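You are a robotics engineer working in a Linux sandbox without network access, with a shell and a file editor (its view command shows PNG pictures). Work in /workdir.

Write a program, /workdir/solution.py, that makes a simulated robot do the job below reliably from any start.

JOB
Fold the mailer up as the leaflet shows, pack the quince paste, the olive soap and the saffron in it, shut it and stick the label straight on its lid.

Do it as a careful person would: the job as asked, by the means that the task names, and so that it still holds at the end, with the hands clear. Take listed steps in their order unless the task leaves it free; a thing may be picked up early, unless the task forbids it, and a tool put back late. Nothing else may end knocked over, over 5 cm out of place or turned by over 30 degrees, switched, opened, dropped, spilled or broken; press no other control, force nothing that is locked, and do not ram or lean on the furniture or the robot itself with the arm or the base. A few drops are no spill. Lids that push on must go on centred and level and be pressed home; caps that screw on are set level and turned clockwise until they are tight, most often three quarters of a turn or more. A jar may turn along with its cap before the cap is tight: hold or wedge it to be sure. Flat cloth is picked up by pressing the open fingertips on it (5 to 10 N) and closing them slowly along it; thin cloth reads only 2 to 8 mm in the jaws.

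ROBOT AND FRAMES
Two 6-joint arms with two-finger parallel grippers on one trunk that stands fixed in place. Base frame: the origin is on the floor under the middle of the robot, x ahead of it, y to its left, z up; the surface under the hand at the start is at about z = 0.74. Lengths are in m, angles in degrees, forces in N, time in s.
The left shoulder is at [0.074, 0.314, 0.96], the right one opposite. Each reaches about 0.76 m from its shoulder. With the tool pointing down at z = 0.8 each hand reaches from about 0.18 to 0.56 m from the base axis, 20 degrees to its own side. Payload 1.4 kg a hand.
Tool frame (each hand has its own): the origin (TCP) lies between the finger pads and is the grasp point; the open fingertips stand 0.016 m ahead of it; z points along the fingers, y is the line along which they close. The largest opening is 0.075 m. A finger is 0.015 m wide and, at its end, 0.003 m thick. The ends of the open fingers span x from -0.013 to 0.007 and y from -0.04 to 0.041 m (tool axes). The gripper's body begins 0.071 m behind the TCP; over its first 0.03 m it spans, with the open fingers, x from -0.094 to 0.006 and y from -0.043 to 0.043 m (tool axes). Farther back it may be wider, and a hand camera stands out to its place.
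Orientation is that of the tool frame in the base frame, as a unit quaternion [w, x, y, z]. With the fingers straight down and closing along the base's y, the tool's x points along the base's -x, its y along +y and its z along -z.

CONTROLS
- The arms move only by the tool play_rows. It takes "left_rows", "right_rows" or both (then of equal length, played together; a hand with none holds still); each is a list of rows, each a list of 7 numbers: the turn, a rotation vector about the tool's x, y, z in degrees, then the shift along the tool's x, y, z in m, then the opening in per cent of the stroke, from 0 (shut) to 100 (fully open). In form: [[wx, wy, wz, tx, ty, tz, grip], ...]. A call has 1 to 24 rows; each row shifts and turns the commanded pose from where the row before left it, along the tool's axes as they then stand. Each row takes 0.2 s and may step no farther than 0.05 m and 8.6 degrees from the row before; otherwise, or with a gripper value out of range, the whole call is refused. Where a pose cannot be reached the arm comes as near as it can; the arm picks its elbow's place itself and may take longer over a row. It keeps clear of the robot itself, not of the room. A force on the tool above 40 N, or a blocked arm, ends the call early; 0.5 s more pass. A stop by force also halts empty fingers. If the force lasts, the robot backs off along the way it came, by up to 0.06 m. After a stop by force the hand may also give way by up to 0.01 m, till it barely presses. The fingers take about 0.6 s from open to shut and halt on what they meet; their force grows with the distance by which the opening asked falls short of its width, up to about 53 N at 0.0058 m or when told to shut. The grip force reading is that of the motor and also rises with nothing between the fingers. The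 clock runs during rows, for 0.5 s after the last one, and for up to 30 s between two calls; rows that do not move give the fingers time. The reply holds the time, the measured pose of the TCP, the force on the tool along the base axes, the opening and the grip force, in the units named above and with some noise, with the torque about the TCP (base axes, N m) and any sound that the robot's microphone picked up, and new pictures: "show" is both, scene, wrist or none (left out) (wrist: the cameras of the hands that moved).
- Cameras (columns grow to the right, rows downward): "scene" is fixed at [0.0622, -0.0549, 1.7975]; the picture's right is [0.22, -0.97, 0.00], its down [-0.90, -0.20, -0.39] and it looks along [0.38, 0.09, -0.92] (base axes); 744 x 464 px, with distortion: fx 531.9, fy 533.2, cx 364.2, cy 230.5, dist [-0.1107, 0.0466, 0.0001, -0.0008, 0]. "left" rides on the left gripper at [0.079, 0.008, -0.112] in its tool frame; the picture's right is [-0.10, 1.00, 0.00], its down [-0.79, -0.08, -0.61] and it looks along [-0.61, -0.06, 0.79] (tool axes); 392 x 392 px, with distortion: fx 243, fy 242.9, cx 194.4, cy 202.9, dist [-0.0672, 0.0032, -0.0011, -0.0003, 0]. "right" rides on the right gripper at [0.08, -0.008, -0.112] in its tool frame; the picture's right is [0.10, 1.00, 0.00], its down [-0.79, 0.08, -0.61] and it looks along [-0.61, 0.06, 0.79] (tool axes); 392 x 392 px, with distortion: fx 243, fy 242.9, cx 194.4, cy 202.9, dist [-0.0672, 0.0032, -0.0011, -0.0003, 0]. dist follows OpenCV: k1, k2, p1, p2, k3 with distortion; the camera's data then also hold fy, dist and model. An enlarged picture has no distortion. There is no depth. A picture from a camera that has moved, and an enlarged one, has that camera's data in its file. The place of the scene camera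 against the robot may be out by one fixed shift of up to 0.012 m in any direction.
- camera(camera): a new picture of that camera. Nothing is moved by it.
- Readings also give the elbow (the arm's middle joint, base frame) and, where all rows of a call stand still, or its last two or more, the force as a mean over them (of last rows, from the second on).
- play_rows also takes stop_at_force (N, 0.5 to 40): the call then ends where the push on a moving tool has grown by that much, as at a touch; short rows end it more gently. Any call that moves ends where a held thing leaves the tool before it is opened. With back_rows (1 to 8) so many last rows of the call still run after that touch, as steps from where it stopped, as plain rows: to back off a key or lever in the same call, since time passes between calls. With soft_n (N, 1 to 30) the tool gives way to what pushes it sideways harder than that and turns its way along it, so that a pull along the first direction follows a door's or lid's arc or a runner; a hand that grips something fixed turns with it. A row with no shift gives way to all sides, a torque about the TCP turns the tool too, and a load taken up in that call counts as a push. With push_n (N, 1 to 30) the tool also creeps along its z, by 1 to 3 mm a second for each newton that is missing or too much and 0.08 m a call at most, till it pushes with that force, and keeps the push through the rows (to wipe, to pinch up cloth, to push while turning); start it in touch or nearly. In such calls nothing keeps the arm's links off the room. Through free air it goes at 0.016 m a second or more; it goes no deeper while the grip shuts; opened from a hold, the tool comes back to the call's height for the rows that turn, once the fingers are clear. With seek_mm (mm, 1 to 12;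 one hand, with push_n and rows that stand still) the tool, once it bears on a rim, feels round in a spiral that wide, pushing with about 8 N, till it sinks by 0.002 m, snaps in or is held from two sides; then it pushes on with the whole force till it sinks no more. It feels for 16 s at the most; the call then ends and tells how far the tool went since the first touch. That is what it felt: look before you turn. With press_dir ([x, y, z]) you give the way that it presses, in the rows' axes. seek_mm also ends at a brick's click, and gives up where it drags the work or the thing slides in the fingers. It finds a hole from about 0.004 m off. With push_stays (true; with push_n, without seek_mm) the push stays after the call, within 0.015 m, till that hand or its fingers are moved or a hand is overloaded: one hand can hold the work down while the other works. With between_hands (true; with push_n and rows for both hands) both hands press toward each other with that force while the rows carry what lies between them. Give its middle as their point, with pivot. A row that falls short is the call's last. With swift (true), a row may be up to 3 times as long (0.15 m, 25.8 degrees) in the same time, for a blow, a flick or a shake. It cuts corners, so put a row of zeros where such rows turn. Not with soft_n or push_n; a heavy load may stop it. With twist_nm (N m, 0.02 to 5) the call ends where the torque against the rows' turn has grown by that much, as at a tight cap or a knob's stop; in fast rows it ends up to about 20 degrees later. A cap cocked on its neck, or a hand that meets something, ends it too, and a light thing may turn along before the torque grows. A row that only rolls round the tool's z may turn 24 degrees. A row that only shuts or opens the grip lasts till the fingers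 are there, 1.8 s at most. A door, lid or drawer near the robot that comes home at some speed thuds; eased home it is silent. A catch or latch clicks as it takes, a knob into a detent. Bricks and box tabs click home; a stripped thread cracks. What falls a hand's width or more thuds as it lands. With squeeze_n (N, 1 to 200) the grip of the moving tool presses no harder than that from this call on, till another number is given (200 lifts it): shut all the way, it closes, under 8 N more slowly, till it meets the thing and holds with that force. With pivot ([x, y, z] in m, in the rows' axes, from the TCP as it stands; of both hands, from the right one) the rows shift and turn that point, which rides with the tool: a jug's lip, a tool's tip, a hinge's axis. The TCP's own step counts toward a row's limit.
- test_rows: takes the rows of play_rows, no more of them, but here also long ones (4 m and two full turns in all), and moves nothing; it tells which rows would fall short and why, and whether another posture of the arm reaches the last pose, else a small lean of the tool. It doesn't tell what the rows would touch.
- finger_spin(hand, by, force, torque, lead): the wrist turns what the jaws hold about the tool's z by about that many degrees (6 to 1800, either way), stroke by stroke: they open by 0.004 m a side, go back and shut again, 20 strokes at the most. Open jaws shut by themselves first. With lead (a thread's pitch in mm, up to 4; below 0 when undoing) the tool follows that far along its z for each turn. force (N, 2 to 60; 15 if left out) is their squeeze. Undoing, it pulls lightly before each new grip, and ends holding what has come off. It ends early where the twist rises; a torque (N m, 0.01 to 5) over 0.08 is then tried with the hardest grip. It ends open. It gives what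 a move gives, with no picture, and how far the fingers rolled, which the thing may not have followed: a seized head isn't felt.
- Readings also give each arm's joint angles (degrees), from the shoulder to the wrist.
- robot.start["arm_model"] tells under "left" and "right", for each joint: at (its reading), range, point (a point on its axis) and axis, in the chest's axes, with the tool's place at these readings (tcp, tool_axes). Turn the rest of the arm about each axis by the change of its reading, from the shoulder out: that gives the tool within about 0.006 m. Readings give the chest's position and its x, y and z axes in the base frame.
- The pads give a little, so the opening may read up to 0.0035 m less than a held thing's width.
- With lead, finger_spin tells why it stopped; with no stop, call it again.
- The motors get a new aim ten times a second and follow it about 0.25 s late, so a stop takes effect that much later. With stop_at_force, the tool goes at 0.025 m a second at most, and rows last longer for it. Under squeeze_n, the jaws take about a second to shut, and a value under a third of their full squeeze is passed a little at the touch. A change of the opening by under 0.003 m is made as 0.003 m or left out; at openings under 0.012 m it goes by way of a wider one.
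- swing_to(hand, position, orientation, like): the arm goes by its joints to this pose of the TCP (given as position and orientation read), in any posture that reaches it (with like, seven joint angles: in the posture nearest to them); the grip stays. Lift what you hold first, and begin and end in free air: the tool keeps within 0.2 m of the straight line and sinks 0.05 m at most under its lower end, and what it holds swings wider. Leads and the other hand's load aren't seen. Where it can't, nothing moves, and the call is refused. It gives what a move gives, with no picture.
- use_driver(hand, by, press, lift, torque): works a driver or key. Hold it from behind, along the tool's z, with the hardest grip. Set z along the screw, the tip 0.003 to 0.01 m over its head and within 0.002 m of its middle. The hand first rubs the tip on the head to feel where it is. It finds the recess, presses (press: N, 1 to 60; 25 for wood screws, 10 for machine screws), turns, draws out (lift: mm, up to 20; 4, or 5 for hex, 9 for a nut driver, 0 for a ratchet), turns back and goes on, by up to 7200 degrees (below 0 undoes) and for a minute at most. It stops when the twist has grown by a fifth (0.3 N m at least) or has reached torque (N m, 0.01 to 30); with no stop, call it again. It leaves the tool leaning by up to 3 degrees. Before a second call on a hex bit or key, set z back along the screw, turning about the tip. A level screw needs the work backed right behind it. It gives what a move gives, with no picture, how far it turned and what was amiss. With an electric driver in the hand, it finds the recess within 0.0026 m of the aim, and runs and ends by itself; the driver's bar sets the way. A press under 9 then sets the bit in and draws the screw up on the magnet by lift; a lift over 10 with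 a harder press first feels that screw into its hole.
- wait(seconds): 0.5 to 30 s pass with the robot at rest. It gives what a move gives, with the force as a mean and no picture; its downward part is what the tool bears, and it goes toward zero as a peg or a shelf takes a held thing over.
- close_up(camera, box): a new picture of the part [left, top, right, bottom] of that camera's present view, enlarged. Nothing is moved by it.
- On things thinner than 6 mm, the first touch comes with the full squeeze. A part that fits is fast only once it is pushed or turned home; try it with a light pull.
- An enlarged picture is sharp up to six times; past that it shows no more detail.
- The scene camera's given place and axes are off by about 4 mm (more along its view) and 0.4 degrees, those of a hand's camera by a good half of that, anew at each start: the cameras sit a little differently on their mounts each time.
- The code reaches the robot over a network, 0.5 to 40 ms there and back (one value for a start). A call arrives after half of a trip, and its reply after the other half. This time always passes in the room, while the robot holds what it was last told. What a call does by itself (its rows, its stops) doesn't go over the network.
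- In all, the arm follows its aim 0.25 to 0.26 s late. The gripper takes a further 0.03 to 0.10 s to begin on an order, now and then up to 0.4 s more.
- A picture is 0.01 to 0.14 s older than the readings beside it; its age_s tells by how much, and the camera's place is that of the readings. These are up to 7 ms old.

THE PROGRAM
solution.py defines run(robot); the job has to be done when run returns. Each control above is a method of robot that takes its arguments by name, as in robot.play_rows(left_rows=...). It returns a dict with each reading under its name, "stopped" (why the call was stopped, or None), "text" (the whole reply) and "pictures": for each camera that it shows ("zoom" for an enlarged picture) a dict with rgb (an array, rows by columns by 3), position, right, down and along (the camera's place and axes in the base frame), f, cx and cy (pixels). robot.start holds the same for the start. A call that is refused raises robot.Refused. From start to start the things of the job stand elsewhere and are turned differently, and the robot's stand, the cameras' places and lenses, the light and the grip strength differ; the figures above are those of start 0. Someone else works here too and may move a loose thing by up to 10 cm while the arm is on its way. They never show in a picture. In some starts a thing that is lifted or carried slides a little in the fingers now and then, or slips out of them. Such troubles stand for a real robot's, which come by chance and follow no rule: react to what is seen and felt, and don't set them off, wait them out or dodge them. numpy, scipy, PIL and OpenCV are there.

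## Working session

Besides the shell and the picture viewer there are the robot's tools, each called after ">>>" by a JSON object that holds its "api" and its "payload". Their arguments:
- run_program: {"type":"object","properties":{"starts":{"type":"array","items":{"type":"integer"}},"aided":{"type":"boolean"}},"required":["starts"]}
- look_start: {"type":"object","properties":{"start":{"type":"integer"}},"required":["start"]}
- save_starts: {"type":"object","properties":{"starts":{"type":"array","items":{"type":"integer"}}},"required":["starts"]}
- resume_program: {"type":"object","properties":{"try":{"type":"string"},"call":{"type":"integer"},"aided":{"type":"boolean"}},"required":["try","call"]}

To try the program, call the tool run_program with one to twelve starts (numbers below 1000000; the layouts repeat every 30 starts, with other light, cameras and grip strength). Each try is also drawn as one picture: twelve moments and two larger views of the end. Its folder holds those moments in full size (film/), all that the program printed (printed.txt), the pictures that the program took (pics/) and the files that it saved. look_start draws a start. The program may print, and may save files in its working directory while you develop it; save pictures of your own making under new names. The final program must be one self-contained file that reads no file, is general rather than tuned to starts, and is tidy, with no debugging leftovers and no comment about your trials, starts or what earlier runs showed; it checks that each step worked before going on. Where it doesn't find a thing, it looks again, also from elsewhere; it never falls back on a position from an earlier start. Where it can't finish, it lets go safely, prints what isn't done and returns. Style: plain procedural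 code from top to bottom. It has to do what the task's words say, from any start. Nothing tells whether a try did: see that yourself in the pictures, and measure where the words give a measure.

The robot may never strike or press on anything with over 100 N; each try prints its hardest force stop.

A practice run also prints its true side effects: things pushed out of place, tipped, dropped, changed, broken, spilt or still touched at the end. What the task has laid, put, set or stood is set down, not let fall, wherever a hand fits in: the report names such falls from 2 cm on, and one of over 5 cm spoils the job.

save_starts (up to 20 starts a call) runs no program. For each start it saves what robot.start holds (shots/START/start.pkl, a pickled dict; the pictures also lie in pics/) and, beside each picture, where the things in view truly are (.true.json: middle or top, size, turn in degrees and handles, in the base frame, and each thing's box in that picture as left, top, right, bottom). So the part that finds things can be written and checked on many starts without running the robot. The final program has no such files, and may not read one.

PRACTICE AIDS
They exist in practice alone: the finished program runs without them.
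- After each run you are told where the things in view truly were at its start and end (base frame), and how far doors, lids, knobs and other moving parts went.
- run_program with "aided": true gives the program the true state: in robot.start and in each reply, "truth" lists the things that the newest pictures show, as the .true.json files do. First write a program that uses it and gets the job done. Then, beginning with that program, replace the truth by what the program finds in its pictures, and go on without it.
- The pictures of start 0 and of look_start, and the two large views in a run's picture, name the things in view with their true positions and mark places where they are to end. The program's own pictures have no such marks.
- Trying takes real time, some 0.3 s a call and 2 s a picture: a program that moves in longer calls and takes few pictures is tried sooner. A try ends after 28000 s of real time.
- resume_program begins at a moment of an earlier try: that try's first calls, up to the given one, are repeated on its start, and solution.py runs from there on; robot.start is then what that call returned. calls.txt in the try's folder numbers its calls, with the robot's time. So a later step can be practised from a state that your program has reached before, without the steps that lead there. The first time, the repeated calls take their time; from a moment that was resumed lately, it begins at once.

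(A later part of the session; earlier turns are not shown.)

```bash
cd /workdir; cat dev/ops.py
```

```text
from motion import *
I4=np.eye(4)
SIGN={'left':-1,'right':1}
OTHER={'left':'right','right':'left'}
def subtree(name):
    return [name]+[k for c,p in PANELS.items() if p[0]==name for k in subtree(c)]
def expect(name=None,**goal):
    """dry runs: which panels move in the next call"""
    S['ang'].update(S.get('goal',{})); S['goal']=goal; S['moving']=subtree(name) if name else ()
def on(panel,ang,pt): return apply(panel_frames(I4,{**S['ang'],**ang})[panel],pt)
def normal(panel,ang): return panel_frames(I4,{**S['ang'],**ang})[panel][:3,2]
def look_at(p=(0,0,0.03),size=0.3):
    if not S.get('dry'): zoom(apply(S['M'],p),size); sync()
def home(hand): return frame(tool_axes([0.15,SIGN[hand]*0.3,-1],[-1,0,0]),[0.32,-SIGN[hand]*0.30+0.06,0.93])
def lying(x, y, yaw): return frame(rot(UP, yaw), [x, y, TABLE + CARD / 2])
def yaw_of(T): return np.degrees(np.arctan2(T[1, 0], T[0, 0]))
def raised(T,z): return frame(np.eye(3),z*UP)@T

def lowest(R): return np.array([0.006 if R[2,0]<0 else -0.008,-0.003*np.sign(R[2,1]),0])
def drag(goal,force=8):
    M0=S['M']; turn=(yaw_of(goal)-yaw_of(M0)+180)%360-180
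    places=[M0]+between(M0,goal,8); way={}; down={}
    for h in HANDS:
        spot=M0[:3,:3].T@rot(UP,-turn/2+12)@[0,-0.095*SIGN[h],0.0015]
        pts=np.array([apply(M,spot) for M in places]); out=pts[:,:2]-[0.06,-0.3*SIGN[h]]
        lean=max(0.1,3*(np.linalg.norm(out,axis=1).max()-0.44))
        R=tool_axes(lean*np.r_[unit(out.mean(0)),0]+[0,0.1*SIGN[h],-1],[-1,0,0])
        T=[frame(R,p-R@lowest(R)) for p in pts]; down[h]=T[0]
        way[h]=[(b,M0[:3,:3].T@(0.55*force*unit(b[:3,3]-a[:3,3]+1e-9))-force*UP) for a,b in zip(T,T[1:])]
    fly(**{h:raised(down[h],0.04) for h in HANDS},grip={h:0 for h in HANDS})
    go(**{h:[down[h],(down[h],[0,0,-force])] for h in HANDS}); report('drag down',*HANDS)
    go(**way,step=0.012,hold=2); report('dragged',*HANDS)
    go(**{h:[aimed(h),raised(aimed(h),0.04)] for h in HANDS},step=0.02); S['M']=goal

def press(hand,p,P,side,force=20,via=(0,-0.02,0.06)):
    T=at([*p,0.0015],P,side); R=tool_axes(P,side)
    low=[0.006 if R[2,0]<0 else -0.008,-0.003*np.sign(R[2,1])]
    T=finger(T,x=low[0],y=low[1])
    fly(**{hand:shifted(T,via)},grip={hand:0})
    go(**{hand:[shifted(T,[0,0,0.01]),T,(shifted(T,[0,0,-0.001]),[0,0,-force])]},step=0.015); report('press',hand)
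def unpress(hand,via=(0,-0.02,0.07)):
    T=aimed(hand)
    go(**{hand:[T,shifted(T,[0,0,0.012]),shifted(T,via)]},step=0.025)

def touch(T,force):
    return [raised(T,0.005),raised(T,0.001),raised(T,-0.002),(raised(T,-0.002),-UP),(raised(T,-0.002),-force*UP)]
def fingertip(hand): return apply(np.linalg.inv(S['M'])@pose(hand),S['contact'][hand])
def lift(hand,angles,edge,side,lean=14,inward=14,load=4,gap=0.03,slant=0.0):
    first,last=list(angles)[0],list(angles)[-1]; other=OTHER[hand]
    _,point,axis,_=PANELS[first]
    a=np.array([*axis,0.]); u=np.cross(UP,a); E=np.array([*edge,0.]); p=E-u*(u@(E-[*point,0]))
    R=tool_axes(-u*np.tan(np.radians(lean))-UP+slant*np.abs(a),side); near=np.sign(R[:,1]@u)*(gap/2); low=lowest(R)[0] if slant else -0.001
    T=lambda q: finger(S['M']@frame(R,q),x=low,y=near)
    S['contact'][hand]=np.array([low,near,0])
    H,F=aimed(other),S['M'][:3,:3].T@S['push'][other]
    fly(**{hand:T(E+0.008*u+0.04*UP)},grip={hand:gap/0.00075})
    for attempt in range(3):
        go(**{hand:touch(T(E+0.008*u),3)})
        B=T(E-0.0015*UP); go(**{hand:[(B,-3*UP-2*u),(B,-5*UP-inward/2*u),(B,-5*UP-inward*u)]+[(B,f*UP-inward*u) for f in (-5,-3.5,-2,-1,0)],other:[(H,F),(H,F),(H,F+0.2*inward*u),(H,F+0.4*inward*u)]},step=0.004); report(first+' edge',hand)
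        def arc(k):
            q=on(last,{n:k*v for n,v in angles.items()},E); r=unit(q-p)
            return T(q-0.0015*UP),load*np.interp(k,[0,0.1,0.5],[0,0.5,1])*np.cross(a,r)-inward*(1 if attempt==0 else np.interp(k,[0.3,1],[0.8,0.4]))*r
        expect(first,**angles)
        go(**{hand:[arc(b) for b in np.linspace(0,1,21)[1:]]},hold=4); report(first+' up',hand)
        W=arc(1)[0]; held=S.get('dry') or u@(fingertip(hand)-on(last,angles,E))>-0.012
        expect(first,**{n:v*0.35 for n,v in angles.items()})
        go(**{hand:[W,shifted(W,0.012*u+0.004*UP),T(E+0.012*u+0.04*UP)],other:[(H,F)]},step=0.02); expect()
        if held: break
    S['contact'][hand]=np.zeros(3)
    return held

def back_wall(top=150):
    X=0.02; a=np.array([1.,0,0]); C=np.array([X,0.054,0])
    def polar(rho,phi,F,inward=0,steep=0.55):
        r=rot(a,phi)@[0,1,0]; t=np.cross(a,r)
        return at(C+rho*r,[0.4,-0.75,-steep],[-1,0,0]),F*t-inward*r
    press('right',(-0.02,0.025),[0.4,0.55,-0.75],[-1,0,0],18)
    fly(left=shifted(polar(0.245,1.2,0)[0],[0,0,0.04]),grip={'left':0})
    go(left=[polar(0.24,1.5,0)[0],polar(0.22,1.6,0)[0]],step=0.008); report('under tuck','left')
    for keys,ang in ((((0.218,4,0.5,0.5),(0.216,12,1.2,1,0.4),(0.21,25,1.3,1,0.25),(0.2,42,1.3,1,0.15)),dict(back=26,lid=16,tuck=35)),
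                     (((0.16,42,1.6,0.5,0.15),(0.12,40,2,0.5,0.15)),dict(back=28,lid=20,tuck=25)),
                     (((0.08,36,2.5,1,0.17),(0.054,31,3,1,0.22)),dict(back=34,lid=16,tuck=25)),
                     (((0.054,45,4,1,0.22),(0.054,60,4.5,1,0.3)),dict(back=65,lid=5,tuck=25)),
                     (((0.054,80,4.5,1,0.4),(0.054,95,4.5,1,0.5)),dict(back=100,lid=5))):
        expect('back',**ang); go(left=[polar(*k) for k in keys],step=0.01); report('back','left','right')
    expect('back',back=62); go(left=[polar(0.054,78,2,0,0.42),polar(0.054,50,0,0,0.33)],step=0.012); expect(); report('back','left','right')
    unpress('right',(0,-0.03,0.02)); press('right',(-0.04,-0.03),[0.45,0.7,-0.63],[-1,0,0],14,(0,-0.005,0.02))
    expect('back',back=135); go(left=[polar(0.054,80,2.5,1,0.4),polar(0.054,100,4.5,1,0.55)]+[polar(0.055,b,4.5,1,0.8) for b in (115,125,132)],step=0.008); report('back','left','right')
    expect('back',back=149); H=aimed('right')
    go(left=[polar(0.057,138,8,1,0.8),polar(0.057,147,16,-2,0.9)],right=(H,[0,0,-6]),step=0.004,hold=3); report('back','left','right')
    for F in (20,24,28):
        go(left=polar(0.057,150,F,-3,0.9),hold=5); report('more','left','right')
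        if not S.get('dry') and fingertip('left')[2]<0.027: break
    look_at(); call('wait',seconds=4); report('held','left')
    expect('back',back=87); go(left=[polar(0.055,b,f,0,0.7) for b,f in ((140,4),(125,2),(110,1),(95,0),(80,0),(70,0))],step=0.012); expect()
    go(left=back_off(aimed('left'),0.08),step=0.03)

def roll(hand,name,along,length,side,lean=0.0,angle=55,squeeze=12,inward=1,down=22,tilt=0.05,turn=4):
    _,point,axis,_=PANELS[name]
    a=np.array([*axis,0.]); u=np.cross(UP,a); e=np.abs(a); p=np.array([*point,0.])+along*e
    P=lean*e-UP-tilt*u
    R=tool_axes(P,side); low=lowest(R)[0] if lean else -0.001
    T=lambda gap,z: finger(at(p+u*(gap/2-0.0005)+z*UP,P,side),x=low)
    wide=min(length+0.011,0.075); inner=-np.sign(R[:,1]@u)
    fly(**{hand:T(wide-0.007,0.03)},grip={hand:wide/0.00075})
    S['contact'][hand]=np.array([low,0,0])
    go(**{hand:touch(T(wide-0.007,0.002),12)}); report(name+' down',hand)
    B=T(length,0)
    S['contact'][hand]=np.array([low,inner*length/4,0])
    r=go(**{hand:[(B,-14*UP)]},grip={hand:0},squeeze_n=8,hold=2); g0=r[hand+'_opening']
    r=go(**{hand:[(B,-down*UP-inward*u)]},squeeze_n=squeeze,hold=2); g1=r[hand+'_opening']
    S['contact'][hand]=np.array([low,inner*(length/2+0.002),0])
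    expect(name,**{name:angle})
    load=lambda b: np.interp(b,[20,45],[1,0.55])*(-down*UP-inward*u)
    go(**{hand:[(about(B,p-0.002*u,a,b),load(b)) for b in (0,3,6,9,12,14)]})
    r=go(**{hand:[(about(B,p-0.002*u,a,b),load(b)) for b in (14,14,17,20,23,26,30,*np.linspace(35,angle,4))]},squeeze_n=18,hold=3); report(name+' rolled',hand); print('  gap',g0,g1,r[hand+'_opening'],r[hand+'_grasp_force'])
    held=r[hand+'_opening']>length-0.009
    if not S.get('dry'): look_at(p,0.2); report('held')
    expect(name,**{name:20})
    go(**{hand:[about(T(length+0.008,0.003),p,a,angle)]},grip={hand:100},squeeze_n=200,hold=1); S['contact'][hand]=np.zeros(3)
    fly(**{hand:about(T(length+0.008,0.05),p,a,angle/2)}); expect()
    return held

def pinch(hand,x=0.055,lean=0.6,wall=86):
    """Takes hold of the front wall."""
    s=SIGN[hand]; side=[s,0,0]
    def grasp(b):
        F=panel_frames(I4,{'front':b})['front']
        return F@frame(tool_axes([-s*lean,1,0],side),[s*x,-0.054-0.036,0])
    G=S['M']@grasp(S['ang']['front'])
    fly(**{hand:shifted(G,[0,-0.007,0.06])},grip={hand:45})
    go(**{hand:G},step=0.015); r=go(**{hand:G},grip={hand:0},squeeze_n=200,hold=1); print('  gap',r[hand+'_opening'])
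    S['held']=(hand,grasp(S['ang']['front']),grasp(wall)); S['ang']['front']=wall
def move(goal,rise=0.01,down=8):
    hand,loose,firm=S['held']; M=S['M']
    way=[raised(P@loose,rise) for P in [M]+between(M,goal,8)]
    S['carrying']=True
    go(**{hand:[aimed(hand)]+way+[goal@loose,(goal@firm,-down*UP)]},step=0.015,turn=6,hold=1); S['M']=goal; S['carrying']=False; report('moved',hand)
def let_go():
    hand,loose,firm=S['held']
    go(**{hand:S['M']@firm}); go(**{hand:aimed(hand)},grip={hand:35},hold=1); go(**{hand:raised(aimed(hand),0.06)},step=0.025)

def front_wall(top=148):
    spot=(0.05,-0.108); side=[-1,0,0]; b0=S['ang']['front']; steep,flat=(0.1,0.57,-0.82),(0.1,0.75,-0.66)
    way=sweep('front',spot,[(b0,0,steep),(b0+20,3.5,steep),(70,4.5,steep)],side,6); T=way[0][0]
    fly(right=shifted(T,[0,-0.015,0.05]),grip={'right':0})
    go(right=[shifted(T,[0,-0.014,0]),T],step=0.012); report('under front','right')
    expect('front',front=70); go(right=way); report('front','left','right')
    expect('front',front=133); go(right=sweep('front',spot,[(70,4.5,steep),(133,4.5,flat)],side)); report('front','left','right')
    expect('front',front=top); H=aimed('left')
    go(right=sweep('front',spot,[(133,4.5,flat),(140,9,flat),(top,18,flat)],side,4),left=(H,[0,0,-10]),hold=3); report('front','left','right')
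    look_at(); call('wait',seconds=3); report('held','right')
    expect('front',front=87); go(right=sweep('front',spot,[(top,14,flat),(138,4,flat),(100,0,flat),(65,0,flat)],side,15),step=0.012); expect()
    go(right=back_off(aimed('right'),0.07),step=0.03)

FINGERS=np.array([(x,y,-d) for d in np.arange(0,0.07,0.002) for x in np.linspace(0.006,-0.008-0.67*d,5) for y in np.array([-1,1])*np.interp(d,[0,0.03,0.07],[0.003,0.007,0.022])])
def against(name,ang,spot,R):
    """Tip pose whose shut fingers just touch the panel's outer face at spot, and the face's inward normal."""
    F=panel_frames(I4,{**S['ang'],**ang})[name]
    pts=FINGERS@(F[:3,:3].T@R).T+[*spot,0]; poly=np.float32(PANELS[name][3])
    depth=max(p[2] for p in pts if cv2.pointPolygonTest(poly,(p[0],p[1]),False)>=0)+CARD/2
    return S['M']@frame(R,apply(F,[*spot,-depth])),F[:3,2]
def sweep(name,spot,keys,side,step=8):
    """keys: (angle, force, pointing)"""
    rows=np.array([[a,f,*p] for a,f,p in keys],float); way=[]
    for a,b in zip(rows,rows[1:]):
        for k in np.linspace(a,b,int(abs(b[0]-a[0])/step)+2)[bool(way):]:
            T,n=against(name,{name:k[0]},spot,tool_axes(k[2:],side)); way.append((T,k[1]*n))
    return way
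def standby(hand): return at([SIGN[hand]*0.24,-0.07,0.15],[-SIGN[hand]*0.4,0.15,-1],[0,-1,0])
def hold_base(hand,force=12,y=0.0):
    s=SIGN[hand]; press(hand,(s*0.045,y),[-s*0.55,0.2,-0.8],[0,-1,0],force)

def leaning(s,lx,ly,az):
    """Tool axes in the mailer's frame: the hand leans outward by lx and to the back by ly; az is the camera's bearing."""
    m=np.array([s,1,1])
    return tool_axes(-m*[np.tan(np.radians(lx)),np.tan(np.radians(ly)),1],m*(rot(UP,az)@[1,0,0]))
def swing(s,name,spot,keys,step=8):
    """keys: (angle, force, lx, ly, az)"""
    rows=np.array(keys,float); way=[]
    for a,b in zip(rows,rows[1:]):
        for k in np.linspace(a,b,int(abs(b[0]-a[0])/step)+2)[bool(way):]:
            T,n=against(name,{name:k[0]},(s*spot[0],spot[1]),leaning(s,*k[2:])); way.append((T,k[1]*n))
    return way
def ear(hand,wall,top=155):
    s=SIGN[hand]; name=wall[0]+'ear'+hand[0].upper(); first=S['ang'].get(name,0)-18
    if wall=='back':
        spot=(0.131,0.072); P=(33,-40,265)
        keys=[(first,0,44,0,285),(first+18,0,44,0,285),(20,2,44,-10,285),(45,2.3,42,-28,270),(75,2.3,38,-40,255),(top,2.3,*P)]
    else:
        P=(34,-7,330); spot=(0.127,-0.087); keys=[(first,0,*P),(first+18,0,*P),(20,2,*P),(90,2.3,*P),(top-5,2.3,*P)]
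    way=swing(s,name,spot,keys); T=way[0][0]
    fly(**{hand:shifted(back_off(T,0.04),[s*0.02,0,0.03])},grip={hand:0}); go(**{hand:T},step=0.02)
    n=len(way)//3
    for part,a in ((way[:n],30),(way[n:2*n],85),(way[2*n:],top)):
        expect(name,**{name:a}); go(**{hand:part},step=0.01); report(name,*HANDS)
    call('wait',seconds=2); look_at(); report('held',hand)
    expect(name,**{name:88}); go(**{hand:swing(s,name,spot,[keys[-1],(110,0.5,*P),(65,0,*P)],15)},step=0.015); expect()
    go(**{hand:back_off(aimed(hand),0.06)},step=0.03)

def upright(hand):
    """Draws the lid forward by its wing, which stands the back wall up."""
    s=SIGN[hand]; name='wing'+hand[0].upper(); R=leaning(s,55,-15,290)
    way=[against(name,{'back':b,'lid':0},(s*0.127,0.178),R)[0] for b in (58,70,80,90,100)]
    fly(**{hand:shifted(way[0],[s*0.035,0,0.02])},grip={hand:0}); expect('back',back=92); go(**{hand:way},step=0.015,hold=1); report('upright',hand)
    expect('back',back=86); go(**{hand:[way[2],shifted(way[2],[s*0.035,0,0.02])]},step=0.012); expect(); report('left it',hand)
def follow():
    """Takes the mailer's place from the hand that holds it."""
    if S.get('dry'): return
    hand,loose,firm=S['held']; T=pose(hand); R=T[:3,:3]@firm[:3,:3].T; yaw=np.degrees(np.arctan2(R[1,0],R[0,0]))
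    S['M']=lying(*(T[:3,3]-rot(UP,yaw)@firm[:3,3])[:2],yaw)
    m,_=true_state()
    if m: print('  follow err',(np.linalg.inv(S['gauge']@lying(*m['centre'][:2],m['yaw']))@S['M'])[:2,3]*1000,round(yaw-m['yaw'],1))
def side_wall(hand):
    s=SIGN[hand]; n=hand[0].upper(); holder,loose,firm=S['held']; M=S['M']; names=('outer'+n,'top'+n,'inner'+n)
    def tip(x,z,lean,F=(0,0),gap=0.0,Y=-0.008):
        R=leaning(s,lean,np.interp(lean,[15,45],[-26,-15]),np.interp(lean,[40,48],[270,290])); inner=-np.sign(R[0,1])*s
        return finger(S['M']@frame(R,[s*x,Y,z]),y=inner*gap/2),np.array([s*F[0],0,F[1]]),gap
    def polar(cx,cz,rho,phi,lean,F,gap=0.0,back=0.0):
        c,d=np.cos(np.radians(phi)),np.sin(np.radians(phi))
        return tip(cx+rho*c,cz+rho*d,lean,(-F*d-back,F*c),gap)
    def rolled(phi,lean,back=4):
        rho=0.047; gap=(0.097-0.088-rho*np.cos(np.radians(phi)))/np.cos(np.radians(lean))
        return polar(0.088,0.067,rho,phi,lean,3,gap,back)
    fly(**{hand:tip(0.24,0.046,48,Y=-0.022)[0]},grip={hand:0})
    tilt=lambda b: (about(M@firm,[-s*0.093,0,0],[0,-s,0],b),-6*UP)
    go(**{holder:[tilt(b) for b in (0,5,10,16)]},step=0.015,hold=1); report('lifted',*HANDS)
    go(**{hand:tip(0.198,0.042,48,Y=-0.015)},step=0.015)
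    expect(names[0],**dict(zip(names,(25,8,8)))); X=np.array([s,0,0])
    go(**{hand:[tip(0.194,0.046,48,(0,0.5)),tip(0.192,0.05,48,(0,1)),tip(0.19,0.053,48,(-0.5,1.2)),tip(0.187,0.055,48,(-0.5,1.2))],holder:[tilt(11),tilt(7),tilt(3),(M@firm,X-10*UP)]},step=0.003); report('under',*HANDS)
    follow(); H=S['M']@firm
    expect(names[0],**dict(zip(names,(85,10,10))))
    go(**{hand:[polar(0.093,0,0.108,p,l,1.6) for p,l in ((38,48),(50,48),(65,48),(80,46),(92,44))],holder:(H,1.5*X-10*UP)},step=0.01); report('side',*HANDS)
    expect(names[0],**dict(zip(names,(90,30,17))))
    go(**{hand:[polar(0.09,0.067,0.045,p,44,2.5,g) for p,g in ((105,0.02),(110,0.04),(120,0.058))]+[rolled(135,44,2)],holder:(H,4*X-12*UP)},step=0.006); report('opened',*HANDS)
    for keys,ang in ((((148,40),(160,35)),(90,55,17)),(((172,30),(185,24)),(90,80,17)),(((198,19),(210,14)),(90,90,30)),(((222,9),(235,5,3)),(90,90,55))):
        expect(names[0],**dict(zip(names,ang))); go(**{hand:[rolled(*k) for k in keys]},step=0.005); report('rolling',*HANDS)
    look_at(); checkpoint(); latch(hand)
def latch(hand):
    s=SIGN[hand]; n=hand[0].upper(); holder,loose,firm=S['held']; names=('outer'+n,'top'+n,'inner'+n); H=aimed(holder)
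    def shut(x,z,F,gap): return S['M']@frame(leaning(s,0,-26,270),[s*x,-0.008,z]),-F*UP,gap
    expect(names[0],**dict(zip(names,(90,80,100)))); S['clicks']=0
    go(**{hand:[shut(0.079,0.016,1,0.032)],holder:(H,-12*UP)},step=0.004,hold=1); report('low',*HANDS)
    r=go(**{hand:[shut(0.0895,0.017,-1,0.0)]},step=0.0025,hold=3,squeeze_n=200); report('squeezed',hand); print('  gap',r[hand+'_opening'])
    for attempt in range(3):
        if S['clicks'] or (S.get('dry') and attempt): break
        go(**{hand:[shut(0.0895,0.017,0,0.014),shut(0.0895,0.017,0,0.0141),shut(0.0895,0.034,0,0.014)]},hold=1)
        go(**{hand:[shut(0.0895,0.034,0,0.0)]*4+[shut(0.0895,0.034,4,0.0),shut(0.0895,0.018,5,0.0)]},step=0.003,hold=1,squeeze_n=4); report('down',hand)
        go(**{hand:shut(0.0895,0.017,0,0.0)},squeeze_n=200,hold=3); report('squeezed',hand)
    go(**{hand:[shut(0.0895,0.017,0,0.024)]*3+[shut(0.0895,0.09,0,0.024)]},step=0.025); expect(); report('out',hand)
def wing(hand,lean=50,az=0):
    s=SIGN[hand]; name='wing'+hand[0].upper(); holder=OTHER[hand]; H=aimed(holder)
    F=panel_frames(I4,{'back':91,'lid':-12})['lid']; c,d=np.cos(np.radians(lean)),np.sin(np.radians(lean))
    R=tool_axes([-s*d,-c,0],[s*np.cos(np.radians(az)),0,0])
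    def tip(phi,gap,force=0.0):
        c,d=np.cos(np.radians(phi)),np.sin(np.radians(phi)); w=np.interp(phi,[20,50],[0.046,0.042])
        n=w*d+np.interp(phi,[0,20,50,90,140],[-0.005,0.004,0.002,0.001,0.004])
        return S['M']@F@frame(R,[s*(0.0865+w*c+0.0015*d),np.interp(phi,[40,80],[0.166,0.176]),n-gap/2]),F[:3,:3]@[-s*force*d,0,force*c],gap
    T=tip(-25,0.02)[0]
    fly(**{hand:shifted(back_off(T,0.04),[s*0.02,0,0.0])},grip={hand:27}); go(**{hand:T,holder:(H,-16*UP)},step=0.02)
    expect(name,**{name:45}); go(**{hand:[tip(-5,0.02),tip(10,0.03,2),tip(25,0.045,3),tip(45,0.06,2.5)]},step=0.006); report(name,hand)
    expect(name,**{name:85}); go(**{hand:[tip(p,0.07,1.9) for p in (58,72,85)]},step=0.008); report(name,hand)
    expect(name,**{name:135}); go(**{hand:[tip(p,0.07,1.6) for p in (100,115,130)]},step=0.008); report(name,hand)
    flat=S['M']@F@frame(R,[s*0.046,0.178,0.005])
    expect(name,**{name:178}); r=go(**{hand:[tip(140,0.056,1),(flat,np.zeros(3),0.0)]},step=0.003,hold=3,squeeze_n=200); report(name,hand); print('  gap',r[hand+'_opening'])
    call('wait',seconds=3); look_at((s*0.07,0.06,0.12),0.15); report('held',hand)
    expect(name,**{name:100}); go(**{hand:[tip(140,0.056)]+[tip(p,0.07) for p in (120,100,80)]},step=0.008); expect()
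    go(**{hand:shifted(back_off(aimed(hand),0.05),[s*0.03,0,0]),holder:(H,-8*UP)},step=0.03)
def walls():
    if S.get('dry'): S['ang'].update(front=24,tuck=25)
    back_wall(); unpress('right'); fly(left=at([-0.1,0.2,0.27],[0.5,-0.2,-.8],[-1,0,0]),right=home('right')); look_at(size=0.4); report('rest'); checkpoint()
    if S.get('dry'): S['ang'].update(back=79,lid=0,tuck=21)
    fly(left=at([-0.1,-0.01,0.24],[0.5,0,-.8],[-1,0,0]))
    press('left',(-0.035,0.018),[0.4,0.08,-0.85],[-1,0,0],22)
    front_wall(); unpress('left',(0,-0.02,0.1)); fly(right=home('right')); look_at(); report('rest')
    if S.get('dry'): S['ang'].update(front=82)
    pinch('left',0.045,0.35); move(lying(0.42,0.15,-98)); let_go(); look_at(); report('rest'); pinch('left'); move(S['M'],0); checkpoint()
def hold_side(hand,force=8):
    s=SIGN[hand]; G=frame(leaning(s,0,-40,270),[s*0.0897,-0.022,0.048]); T=S['M']@G
    fly(**{hand:raised(T,0.05)},grip={hand:40}); go(**{hand:T},step=0.015); r=go(**{hand:T},grip={hand:0},squeeze_n=200,hold=1); print('  gap',r[hand+'_opening'])
    go(**{hand:(T,-force*UP)}); S['held']=(hand,G,G); report('holding',hand)
def free_side():
    hand,G,_=S['held']; T=aimed(hand)
    go(**{hand:T}); go(**{hand:T},grip={hand:25},hold=1); go(**{hand:[shifted(T,[0,-0.015,0.035]),shifted(T,[SIGN[hand]*0.06,-0.015,0.04])]},step=0.025)
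def shut_lid(hand,lean=45,az=0,X=0.02):
    s=SIGN[hand]; R=leaning(s,lean,0,az); low=lowest(R)[0]
    def jaws(front,z,gap,F=(0,0)): return finger(S['M']@frame(R,[s*X,front+gap/2,z]),x=low),np.array([0,*F]),gap
    def ridge(lid): return np.array([0.054,0.065])+0.1047*np.array([-np.sin(np.radians(lid)),np.cos(np.radians(lid))])
    def push(lid,tuck,gap,force=1.5):
        a=np.radians(lid+tuck); n=np.array([np.cos(a),np.sin(a)])
        y,z=ridge(lid)+0.043*np.array([-n[1],n[0]])+0.0015*n
        return jaws(y+0.005*max(n[0],0),z,gap,-force*n)
    def straddle(lid,tuck,depth,F):
        y,z=ridge(lid); a,b=np.radians([lid,180-lid-tuck])
        front,rear=y-(depth*np.sin(b)+0.0015)/np.cos(b),y+(depth*np.sin(a)+0.0015)/np.cos(a)
        return jaws(front,z-depth,min(rear-front,0.075),F)
    T=push(-12,0,0.02)[0]
    fly(**{hand:shifted(T,[s*0.07,0,0.01])},grip={hand:27}); go(**{hand:T},step=0.02)
    expect('tuck',tuck=114,lid=3); go(**{hand:[push(-10,20,0.03,0.5),push(-6,45,0.04),push(-2,70,0.055),push(0,95,0.06),push(3,114,0.06)]},step=0.012); report('tuck',hand)
    for keys in (((10,114,0.024,(-2,-1)),(22,114,0.03,(-2,-1.5))),((30,114,0.035,(-1,-1.5)),(40,114,0.039,(0,-1.5)),(50,114,0.04,(0,-1.5))),((58,114,0.036,(0,-1.5)),(66,110,0.03,(0,-1.5)))):
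        expect('lid',lid=keys[-1][0],tuck=keys[-1][1]); go(**{hand:[straddle(*k) for k in keys]},step=0.005); look_at((0,0,0.07),0.18); report('lid',*HANDS)
        if keys[-1][0]==22: free_side(); report('free',hand)
    expect('lid',lid=90,tuck=90,wingL=90,wingR=90)
    go(**{hand:[jaws(-0.07,0.08,0.075,(0,-2)),jaws(-0.095,0.073,0.075,(0,-2)),jaws(-0.105,0.067,0.075,(0,-3)),jaws(-0.105,0.065,0.075,(0,-8))]},step=0.005,hold=10); report('shut',*HANDS); expect()
    go(**{hand:[jaws(-0.105,0.067,0.075),jaws(-0.105,0.12,0.075)]},step=0.01); report('off',hand)
GOODS={'olive soap':(0.06,0.04,0.018),'quince paste':(0.075,0.048,0.018),'saffron':(0.052,0.036,0.017)}
def true_thing(name):
    t=next(t for t in S['truth'] if t['name']==name)
    return S['gauge']@frame(rot(UP,t['yaw']),[*t['centre'][:2],TABLE])
def carton_grip(turn,lean):
    """Tip pose in the frame of a carton's foot: the hand leans by lean and points along the bearing turn."""
    u=rot(UP,turn)@[1,0,0]; d=np.sin(np.radians(lean))
    return frame(tool_axes(u*np.tan(np.radians(lean))-UP,-u),0.006*d*u+(0.004+0.006*d)*UP)
def pick(hand,C,G,width):
    T=C@G
    fly(**{hand:raised(T,0.05)},grip={hand:min(width+0.025,0.075)/0.00075}); go(**{hand:T},step=0.012,hold=1)
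    r=go(**{hand:T},grip={hand:(width-0.004)/0.00075},squeeze_n=7,hold=2); print('  gap',r[hand+'_opening'],r[hand+'_grasp_force']); report('gripped',hand)
    r=go(**{hand:raised(T,0.11)},step=0.02,hold=3); print('  gap',r[hand+'_opening'],r[hand+'_ft_force'])
def stow(hand,G,turn,width,xs):
    spot=lambda x,z: S["M"]@frame(rot(UP,turn),[x,0.004 if hand=="left" else 0.0,0.0015+z])@G
    above=shifted(spot(xs[0],0.085),[0,-0.006,0]); before=shifted(above,[SIGN[hand]*0.03,-0.045,0.01])
    fly(**{hand:before}); go(**{hand:[above,spot(xs[0],0.02)]},step=0.02)
    go(**{hand:[spot(xs[0],0.002),spot(xs[-1],0.002),spot(xs[-1],0.0)]},step=0.004,hold=1); report('down',hand)
    go(**{hand:aimed(hand)},grip={hand:(width+0.006)/0.00075},hold=1); go(**{hand:[spot(xs[-1],0.075),before]},step=0.02)
def pack():
    for name,hand,xs,across,lean in (('olive soap','left',(-0.032,),0,28),('quince paste','left',(0.026,0.002),0,28),('saffron','right',(0.052,0.045),90,15)):
        C=S['things'][name]; width=GOODS[name][0 if across else 1]
        turn=next(t for t in (across,across+180) if all(best_joints(hand,raised(C@carton_grip(t,lean),z))[1]<1e-3 for z in (0,0.11)))
        G=carton_grip(turn,lean); pick(hand,C,G,width); stow(hand,G,90+across-turn,width,xs)
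        if name!='olive soap': fly(**{hand:standby(hand)})
        look_at(); report(name)
        if not S.get('dry'): print([(t['name'],(np.linalg.inv(S['M'])@true_thing(t['name']))[:2,3]*1000,t['yaw'],t['tilt']) for t in S['truth'] if t['name'] in GOODS])
```

```bash
cd /workdir; cat dev/vision.py
```

```text
from motion import *
from scipy.optimize import least_squares

OUTLINE, OUTWARD = flat_outline()


def small_move(x):
    return frame(Rotation.from_rotvec(x[:3]).as_matrix(), x[3:6])


def lying(x, y, yaw):
    return frame(rot(UP, yaw), [x, y, TABLE + CARD / 2])


def yaw_of(T):
    return np.degrees(np.arctan2(T[1, 0], T[0, 0]))


def camera_frame(pic):
    return frame(Rotation.from_matrix(np.column_stack([pic["right"], pic["down"], pic["along"]])).as_matrix(), pic["position"])


def placed(pic, C):
    return {**pic, "right": C[:3, 0], "down": C[:3, 1], "along": C[:3, 2], "position": C[:3, 3]}


def snapshot(camera, box=None):
    """A new picture, with its camera put where the calibration says it stood."""
    if box is None:
        pic = call("camera", camera=camera)["pictures"][camera]
    else:
        pic = call("close_up", camera=camera, box=[float(v) for v in box])["pictures"]["zoom"]
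    shot = {k: np.array(v) if isinstance(v, (list, tuple)) else v for k, v in pic.items()}
    shot.update(camera=camera, given=camera_frame(shot), log=np.log(cv2.GaussianBlur(np.float32(shot["rgb"]), (0, 0), 0.7) + 4))
    if camera in HANDS:
        shot["read"] = read_joints(camera)
        shot["mount"] = np.linalg.inv(read_pose(S["reply"], camera) @ TIP) @ shot["given"]
        shot = placed(shot, pose(camera) @ shot["mount"] @ small_move(S["errors"][camera][9:]))
    else:
        shot = placed(shot, S["errors"]["scene"] @ shot["given"])
    S.setdefault("shots", []).append(({k: v for k, v in shot.items() if k != "log"}, S.get("truth"), {h: joints(h) for h in HANDS}, S["n"], S.get("M"), dict(S["grip"])))
    return shot


def scene_of(points, margin=0.02):
    """An enlarged scene picture that just holds these points."""
    whole = S["scene"]
    px = project(whole, points)
    size = np.array(whole["rgb"].shape[1::-1], float)
    middle = (px.min(0) + px.max(0)) / 2
    half = size / 2 * np.clip(((np.ptp(px, axis=0) + 2 * margin * whole["f"]) / size).max(), 1 / 6, 1)
    middle = np.clip(middle, half, size - half)
    return snapshot("scene", np.r_[middle - half, middle + half])


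def sample(image, px):
    px = np.asarray(px, np.float32)
    flat = px.reshape(-1, px.shape[-2], 2)
    out = cv2.remap(image, flat[..., 0], flat[..., 1], cv2.INTER_LINEAR, borderValue=(np.nan,) * 3)
    return out.reshape(px.shape[:-1] + image.shape[2:])


def from_above(pic, centre, half, z, cell):
    """Log colours of the plane z on a grid whose columns run along x and rows along y."""
    ticks = np.arange(-half, half + cell / 2, cell)
    x, y = np.meshgrid(centre[0] + ticks, centre[1] + ticks)
    grid = np.stack([x, y, 0 * x + z], -1)
    ahead = (grid - pic["position"]) @ pic["along"] > 0.02
    return np.where(ahead[..., None], sample(pic["log"], project(pic, grid)), np.nan), grid


def warmth(log):
    return log[..., 0] - log[..., 2]


def blank_mask(yaw, half, cell):
    n = round(half / cell)
    mask = np.zeros((2 * n + 1, 2 * n + 1), np.uint8)
    for panel in PANELS.values():
        poly = np.array(panel[3]) @ rot(UP, yaw)[:2, :2].T / cell + n
        cv2.fillPoly(mask, [np.int32(np.round(poly * 16))], 1, shift=4)
    return mask


def match_blank(pic, centre, reach, yaws, cell=0.004):
    """The best place of the flat blank within reach of centre, its score, and the warmth of card and table."""
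    log, grid = from_above(pic, centre, 0.32 + reach, TABLE + CARD, cell)
    warm = warmth(log)
    lit = np.isfinite(warm) & (np.nan_to_num(log[..., 0]) > np.nanpercentile(log[..., 0], 75) - 1.0)
    counts, edges = np.histogram(warm[lit], np.arange(-0.5, 2.5, 0.02))
    counts = cv2.GaussianBlur(np.float32(counts)[None], (0, 0), 2)[0]
    peaks = [edges[i] + 0.01 for i in range(1, len(counts) - 1) if counts[i] == counts[max(i - 5, 0):i + 6].max() > 0.04 * counts.max()]
    best = (-1.0, None, None)
    for card in peaks:
        like = np.where(lit, np.exp(-((warm - card) / 0.13) ** 2), 0)
        table = np.where(lit, np.clip((warm - card - 0.12) / 0.12, 0, 1), 0)
        if table.sum() < 0.1 * lit.sum():
            continue
        for yaw in yaws:
            inside = blank_mask(yaw, 0.32, cell)
            ring = cv2.dilate(inside, np.ones((13, 13), np.uint8)) - inside
            score = cv2.matchTemplate(np.float32(like - table), np.float32(inside) - ring, cv2.TM_CCORR) / (inside.sum() + ring.sum())
            row, col = np.unravel_index(score.argmax(), score.shape)
            if score.max() > best[0]:
                n = inside.shape[0] // 2
                best = (score.max(), lying(*grid[row + n, col + n, :2], yaw), card)
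    return best


def outline_edges(pic, M, card, span):
    """Where the blank's cut edge shows within span pixels of its place: points, pixel normals and pixels."""
    px = project(pic, apply(M, OUTLINE))
    along = project(pic, apply(M, OUTLINE + 0.001 * np.cross(UP, OUTWARD))) - px
    normal = along[:, ::-1] * [-1, 1] / (np.linalg.norm(along, axis=1)[:, None] + 1e-9)
    steps = np.arange(-span - 2, span + 2.01, 0.5)
    log = sample(pic["log"], px[:, None] + steps[None, :, None] * normal[:, None])
    warm, lit = warmth(log), log[..., 0] > np.percentile(pic["log"][..., 0], 75) - 1.0
    like = np.exp(-((warm - card) / 0.16) ** 2) * lit
    score = np.nan_to_num(np.clip(like[:, :-6] - like[:, 6:], 0, 1) * (warm[:, 6:] > warm[:, :-6]) * lit[:, 6:])
    weight = score ** 4 * (np.abs(np.arange(score.shape[1]) - score.argmax(1)[:, None]) < 5)
    shift = weight @ steps[3:-3] / (weight.sum(1) + 1e-9)
    seen = (score.max(1) > 0.4) & ((apply(M, OUTLINE) - pic["position"]) @ pic["along"] > 0.05)
    return OUTLINE[seen], normal[seen], (px + shift[:, None] * normal)[seen]


def misfit(pic, M, edges):
    points, normal, px = edges
    return ((project(pic, apply(M, points)) - px) * normal).sum(1)


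def fit_blank(pic, M, card, spans, tilt):
    """The blank's pose refined on its outline; tilt is how far the camera's attitude may be out (rad)."""
    x, prior = np.zeros(6), np.array([tilt, tilt, 0.2, 0.05, 0.05, 0.2 * tilt])
    for span in spans:
        edges = outline_edges(pic, M @ small_move(x), card, span)
        if len(edges[0]) < 40:
            return M, 0.0
        x = least_squares(lambda x: np.r_[misfit(pic, M @ small_move(x), edges), x / prior], x,
                          loss="cauchy", f_scale=max(span / 6, 0.6), x_scale=prior).x
    close = np.abs(misfit(pic, M @ small_move(x), edges)) < 1.2
    shown = sample(pic["log"], project(pic, apply(M @ small_move(x), OUTLINE))[None])[0, :, 0] > np.percentile(pic["log"][..., 0], 75) - 0.8
    return (M @ small_move(x), close.sum() / max(shown.sum(), 80))


FINGERTIPS = np.array([(0.006, 0.0393, -0.0003), (0.006, -0.0393, -0.0003)])
ARM_PRIOR = np.r_[[3.0] * 6, [0.015] * 3, [0.004] * 3, 0.0015, 0.0015, 0.0025]


def fingertip_pixels(pictures, expected):
    """The open fingers' ends in a hand's pictures, where they alone stay dark."""
    grey = np.percentile([p["rgb"][..., 0] for p in pictures], 75, axis=0).astype(np.float32)
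    found = []
    for u, v in expected:
        patch = cv2.resize(cv2.getRectSubPix(grey, (41, 41), (float(u), float(v) + 6)), None, fx=4, fy=4)
        dark, light = np.percentile(patch, [5, 70])
        _, parts = cv2.connectedComponents(np.uint8(patch < (dark + light) / 2))
        rows, cols = np.nonzero(parts == np.bincount(parts[-1], minlength=2)[1:].argmax() + 1)
        if light < 1.8 * dark or not len(rows) or rows.min() == 0:
            return None
        found.append((u + (cols[rows < rows.min() + 12].mean() - 81.5) / 4, v + 6 + (rows.min() - 81.5) / 4))
    return np.array(found)


def calibrate(hand, sightings):
    """Fits the arm's joint zeros, its base's shift and its camera's mount to the blank's sightings."""
    first = sightings[0][0]
    tips = fingertip_pixels([s[0] for s in sightings], project(placed(first, first["mount"]), FINGERTIPS))
    flexed = [pic["read"] + FLEX * torques(hand, pic["read"], weight=1.0) for pic, _, _ in sightings]

    def residuals(x):
        out = [x / ARM_PRIOR]
        for q, (pic, seen, M) in zip(flexed, sightings):
            C = frame(np.eye(3), x[6:9]) @ chain(hand, q + x[:6])[0] @ TIP @ pic["mount"] @ small_move(x[9:])
            D = np.linalg.inv(M) @ C @ np.linalg.inv(camera_frame(pic)) @ seen
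            out += [D[:3, 3] / 0.001, rotvec(D[:3, :3]) / 0.25]
        if tips is not None:
            out.append(np.ravel(project(placed(first, first["mount"] @ small_move(x[9:])), FINGERTIPS) - tips) / 0.7)
        return np.concatenate(out)
    fit = least_squares(residuals, S["errors"][hand], x_scale=ARM_PRIOR)
    S["aim"][hand] = S["aim"][hand] + fit.x[:6] - S["errors"][hand][:6]
    S["errors"][hand] = fit.x
    return np.abs(fit.fun[15:15 + 6 * len(sightings)]).reshape(-1, 6).max(1)


def parked(hand):
    s = 1 if hand == "left" else -1
    return frame(tool_axes([0.1, 0.15 * s, -1], [-1, -s, 0]), [0.22, 0.48 * s, 0.97])


def viewing(hand, target, lean, roll):
    """Tip pose from which the hand's camera sees the target; lean is outward and inward of the arm's line."""
    s = 1 if hand == "left" else -1
    out = np.r_[target[:2] - [0.06, 0.3 * s], 0]
    far = max(0.0, 2.6 * (np.linalg.norm(out) - 0.42))
    R = tool_axes((lean[0] + far) * unit(out) - lean[1] * s * np.cross(UP, unit(out)) - UP, rot(UP, -s * roll) @ -out)
    return frame(R, target - R @ (np.array([0.08, 0, -0.128]) + 0.39 * np.array([-0.4, 0, 0.92])))


VIEWS = [((0.1, 0.0), 0), ((0.35, 0.4), 60), ((0.45, 0.0), -70), ((0.1, 0.5), 15), ((0.5, -0.1), 75), ((0.3, 0.3), -40)]


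def sight(hand, views):
    sightings = S["sightings"][hand]
    for lean, roll in views:
        T = viewing(hand, apply(S["M"], [0, 0.03, 0]), lean, roll)
        if best_joints(hand, T)[1] > 1e-3: print('no view', hand, lean, roll); continue
        fly(**{hand: T}, grip={hand: 100}, hold=1)
        pic = snapshot(hand)
        score, M, card = match_blank(pic, S["M"][:2, 3], 0.06 if len(sightings) < 2 else 0.02, yaw_of(S["M"]) + np.arange(-9, 10, 3))
        seen, share = fit_blank(pic, M, card, (24, 16, 10, 6, 3, 3), 0.08) if M is not None else (None, 0)
        print(round(share, 2), end=' ')
        if share > 0.6:
            sightings.append(({k: v for k, v in pic.items() if k != "log"}, seen, S["M"]))
            worst = calibrate(hand, sightings)
            if worst.max() > 5:
                print('dropped', worst)
                sightings.pop(worst.argmax())
                worst = calibrate(hand, sightings)
    e = S["errors"][hand]
    print(hand, worst, e[:6], e[6:9] * 1000, np.degrees(e[9:12]), e[12:] * 1000)
    fly(**{hand: parked(hand)})


def survey():
    S["scene"] = {k: np.array(v) if isinstance(v, (list, tuple)) else v for k, v in S["scene"].items()}
    fly(left=parked("left"), right=parked("right"), hold=1)
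    pic = scene_of(np.array([(x, y, TABLE) for x in (0.15, 0.78) for y in (-0.3, 0.45)]), 0)
    score, M, card = match_blank(pic, (0.43, 0.08), 0.2, range(0, 360, 6))
    pic = scene_of(apply(M, OUTLINE))
    seen, share = fit_blank(pic, M, card, (16, 8, 4, 3), 0.01)
    S["M"] = lying(*seen[:2, 3], yaw_of(seen))
    S["errors"]["scene"] = S["M"] @ np.linalg.inv(seen)
    S["card"] = card
    S["sightings"] = {h: [] for h in HANDS}
    np.set_printoptions(precision=1, suppress=True, linewidth=200)
    print("M", round(score, 2), round(share, 2), S["M"][:3, 3] * 1000, round(yaw_of(S["M"]), 1), "seen z", round(seen[2, 3] * 1000, 1))
    m, _ = true_state()
    if m: S["gauge"] = S["M"] @ np.linalg.inv(lying(*m["centre"][:2], m["yaw"]))
    for hand in HANDS:
        sight(hand, VIEWS[:3])


def refind():
    pic = scene_of(apply(S["M"], OUTLINE), 0.04)
    score, M, card = match_blank(pic, S["M"][:2, 3], 0.04, yaw_of(S["M"]) + np.arange(-12, 13, 3))
    seen, share = fit_blank(pic, M, card, (16, 8, 4, 3), 0.002)
    S["M"] = lying(*seen[:2, 3], yaw_of(seen))
    m, _ = true_state()
    print("refound", round(share, 2), S["M"][:2, 3] * 1000, round(yaw_of(S["M"]), 1), m and (S["gauge"] @ lying(*m["centre"][:2], m["yaw"]))[:2, 3] * 1000, m and m["yaw"])
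```

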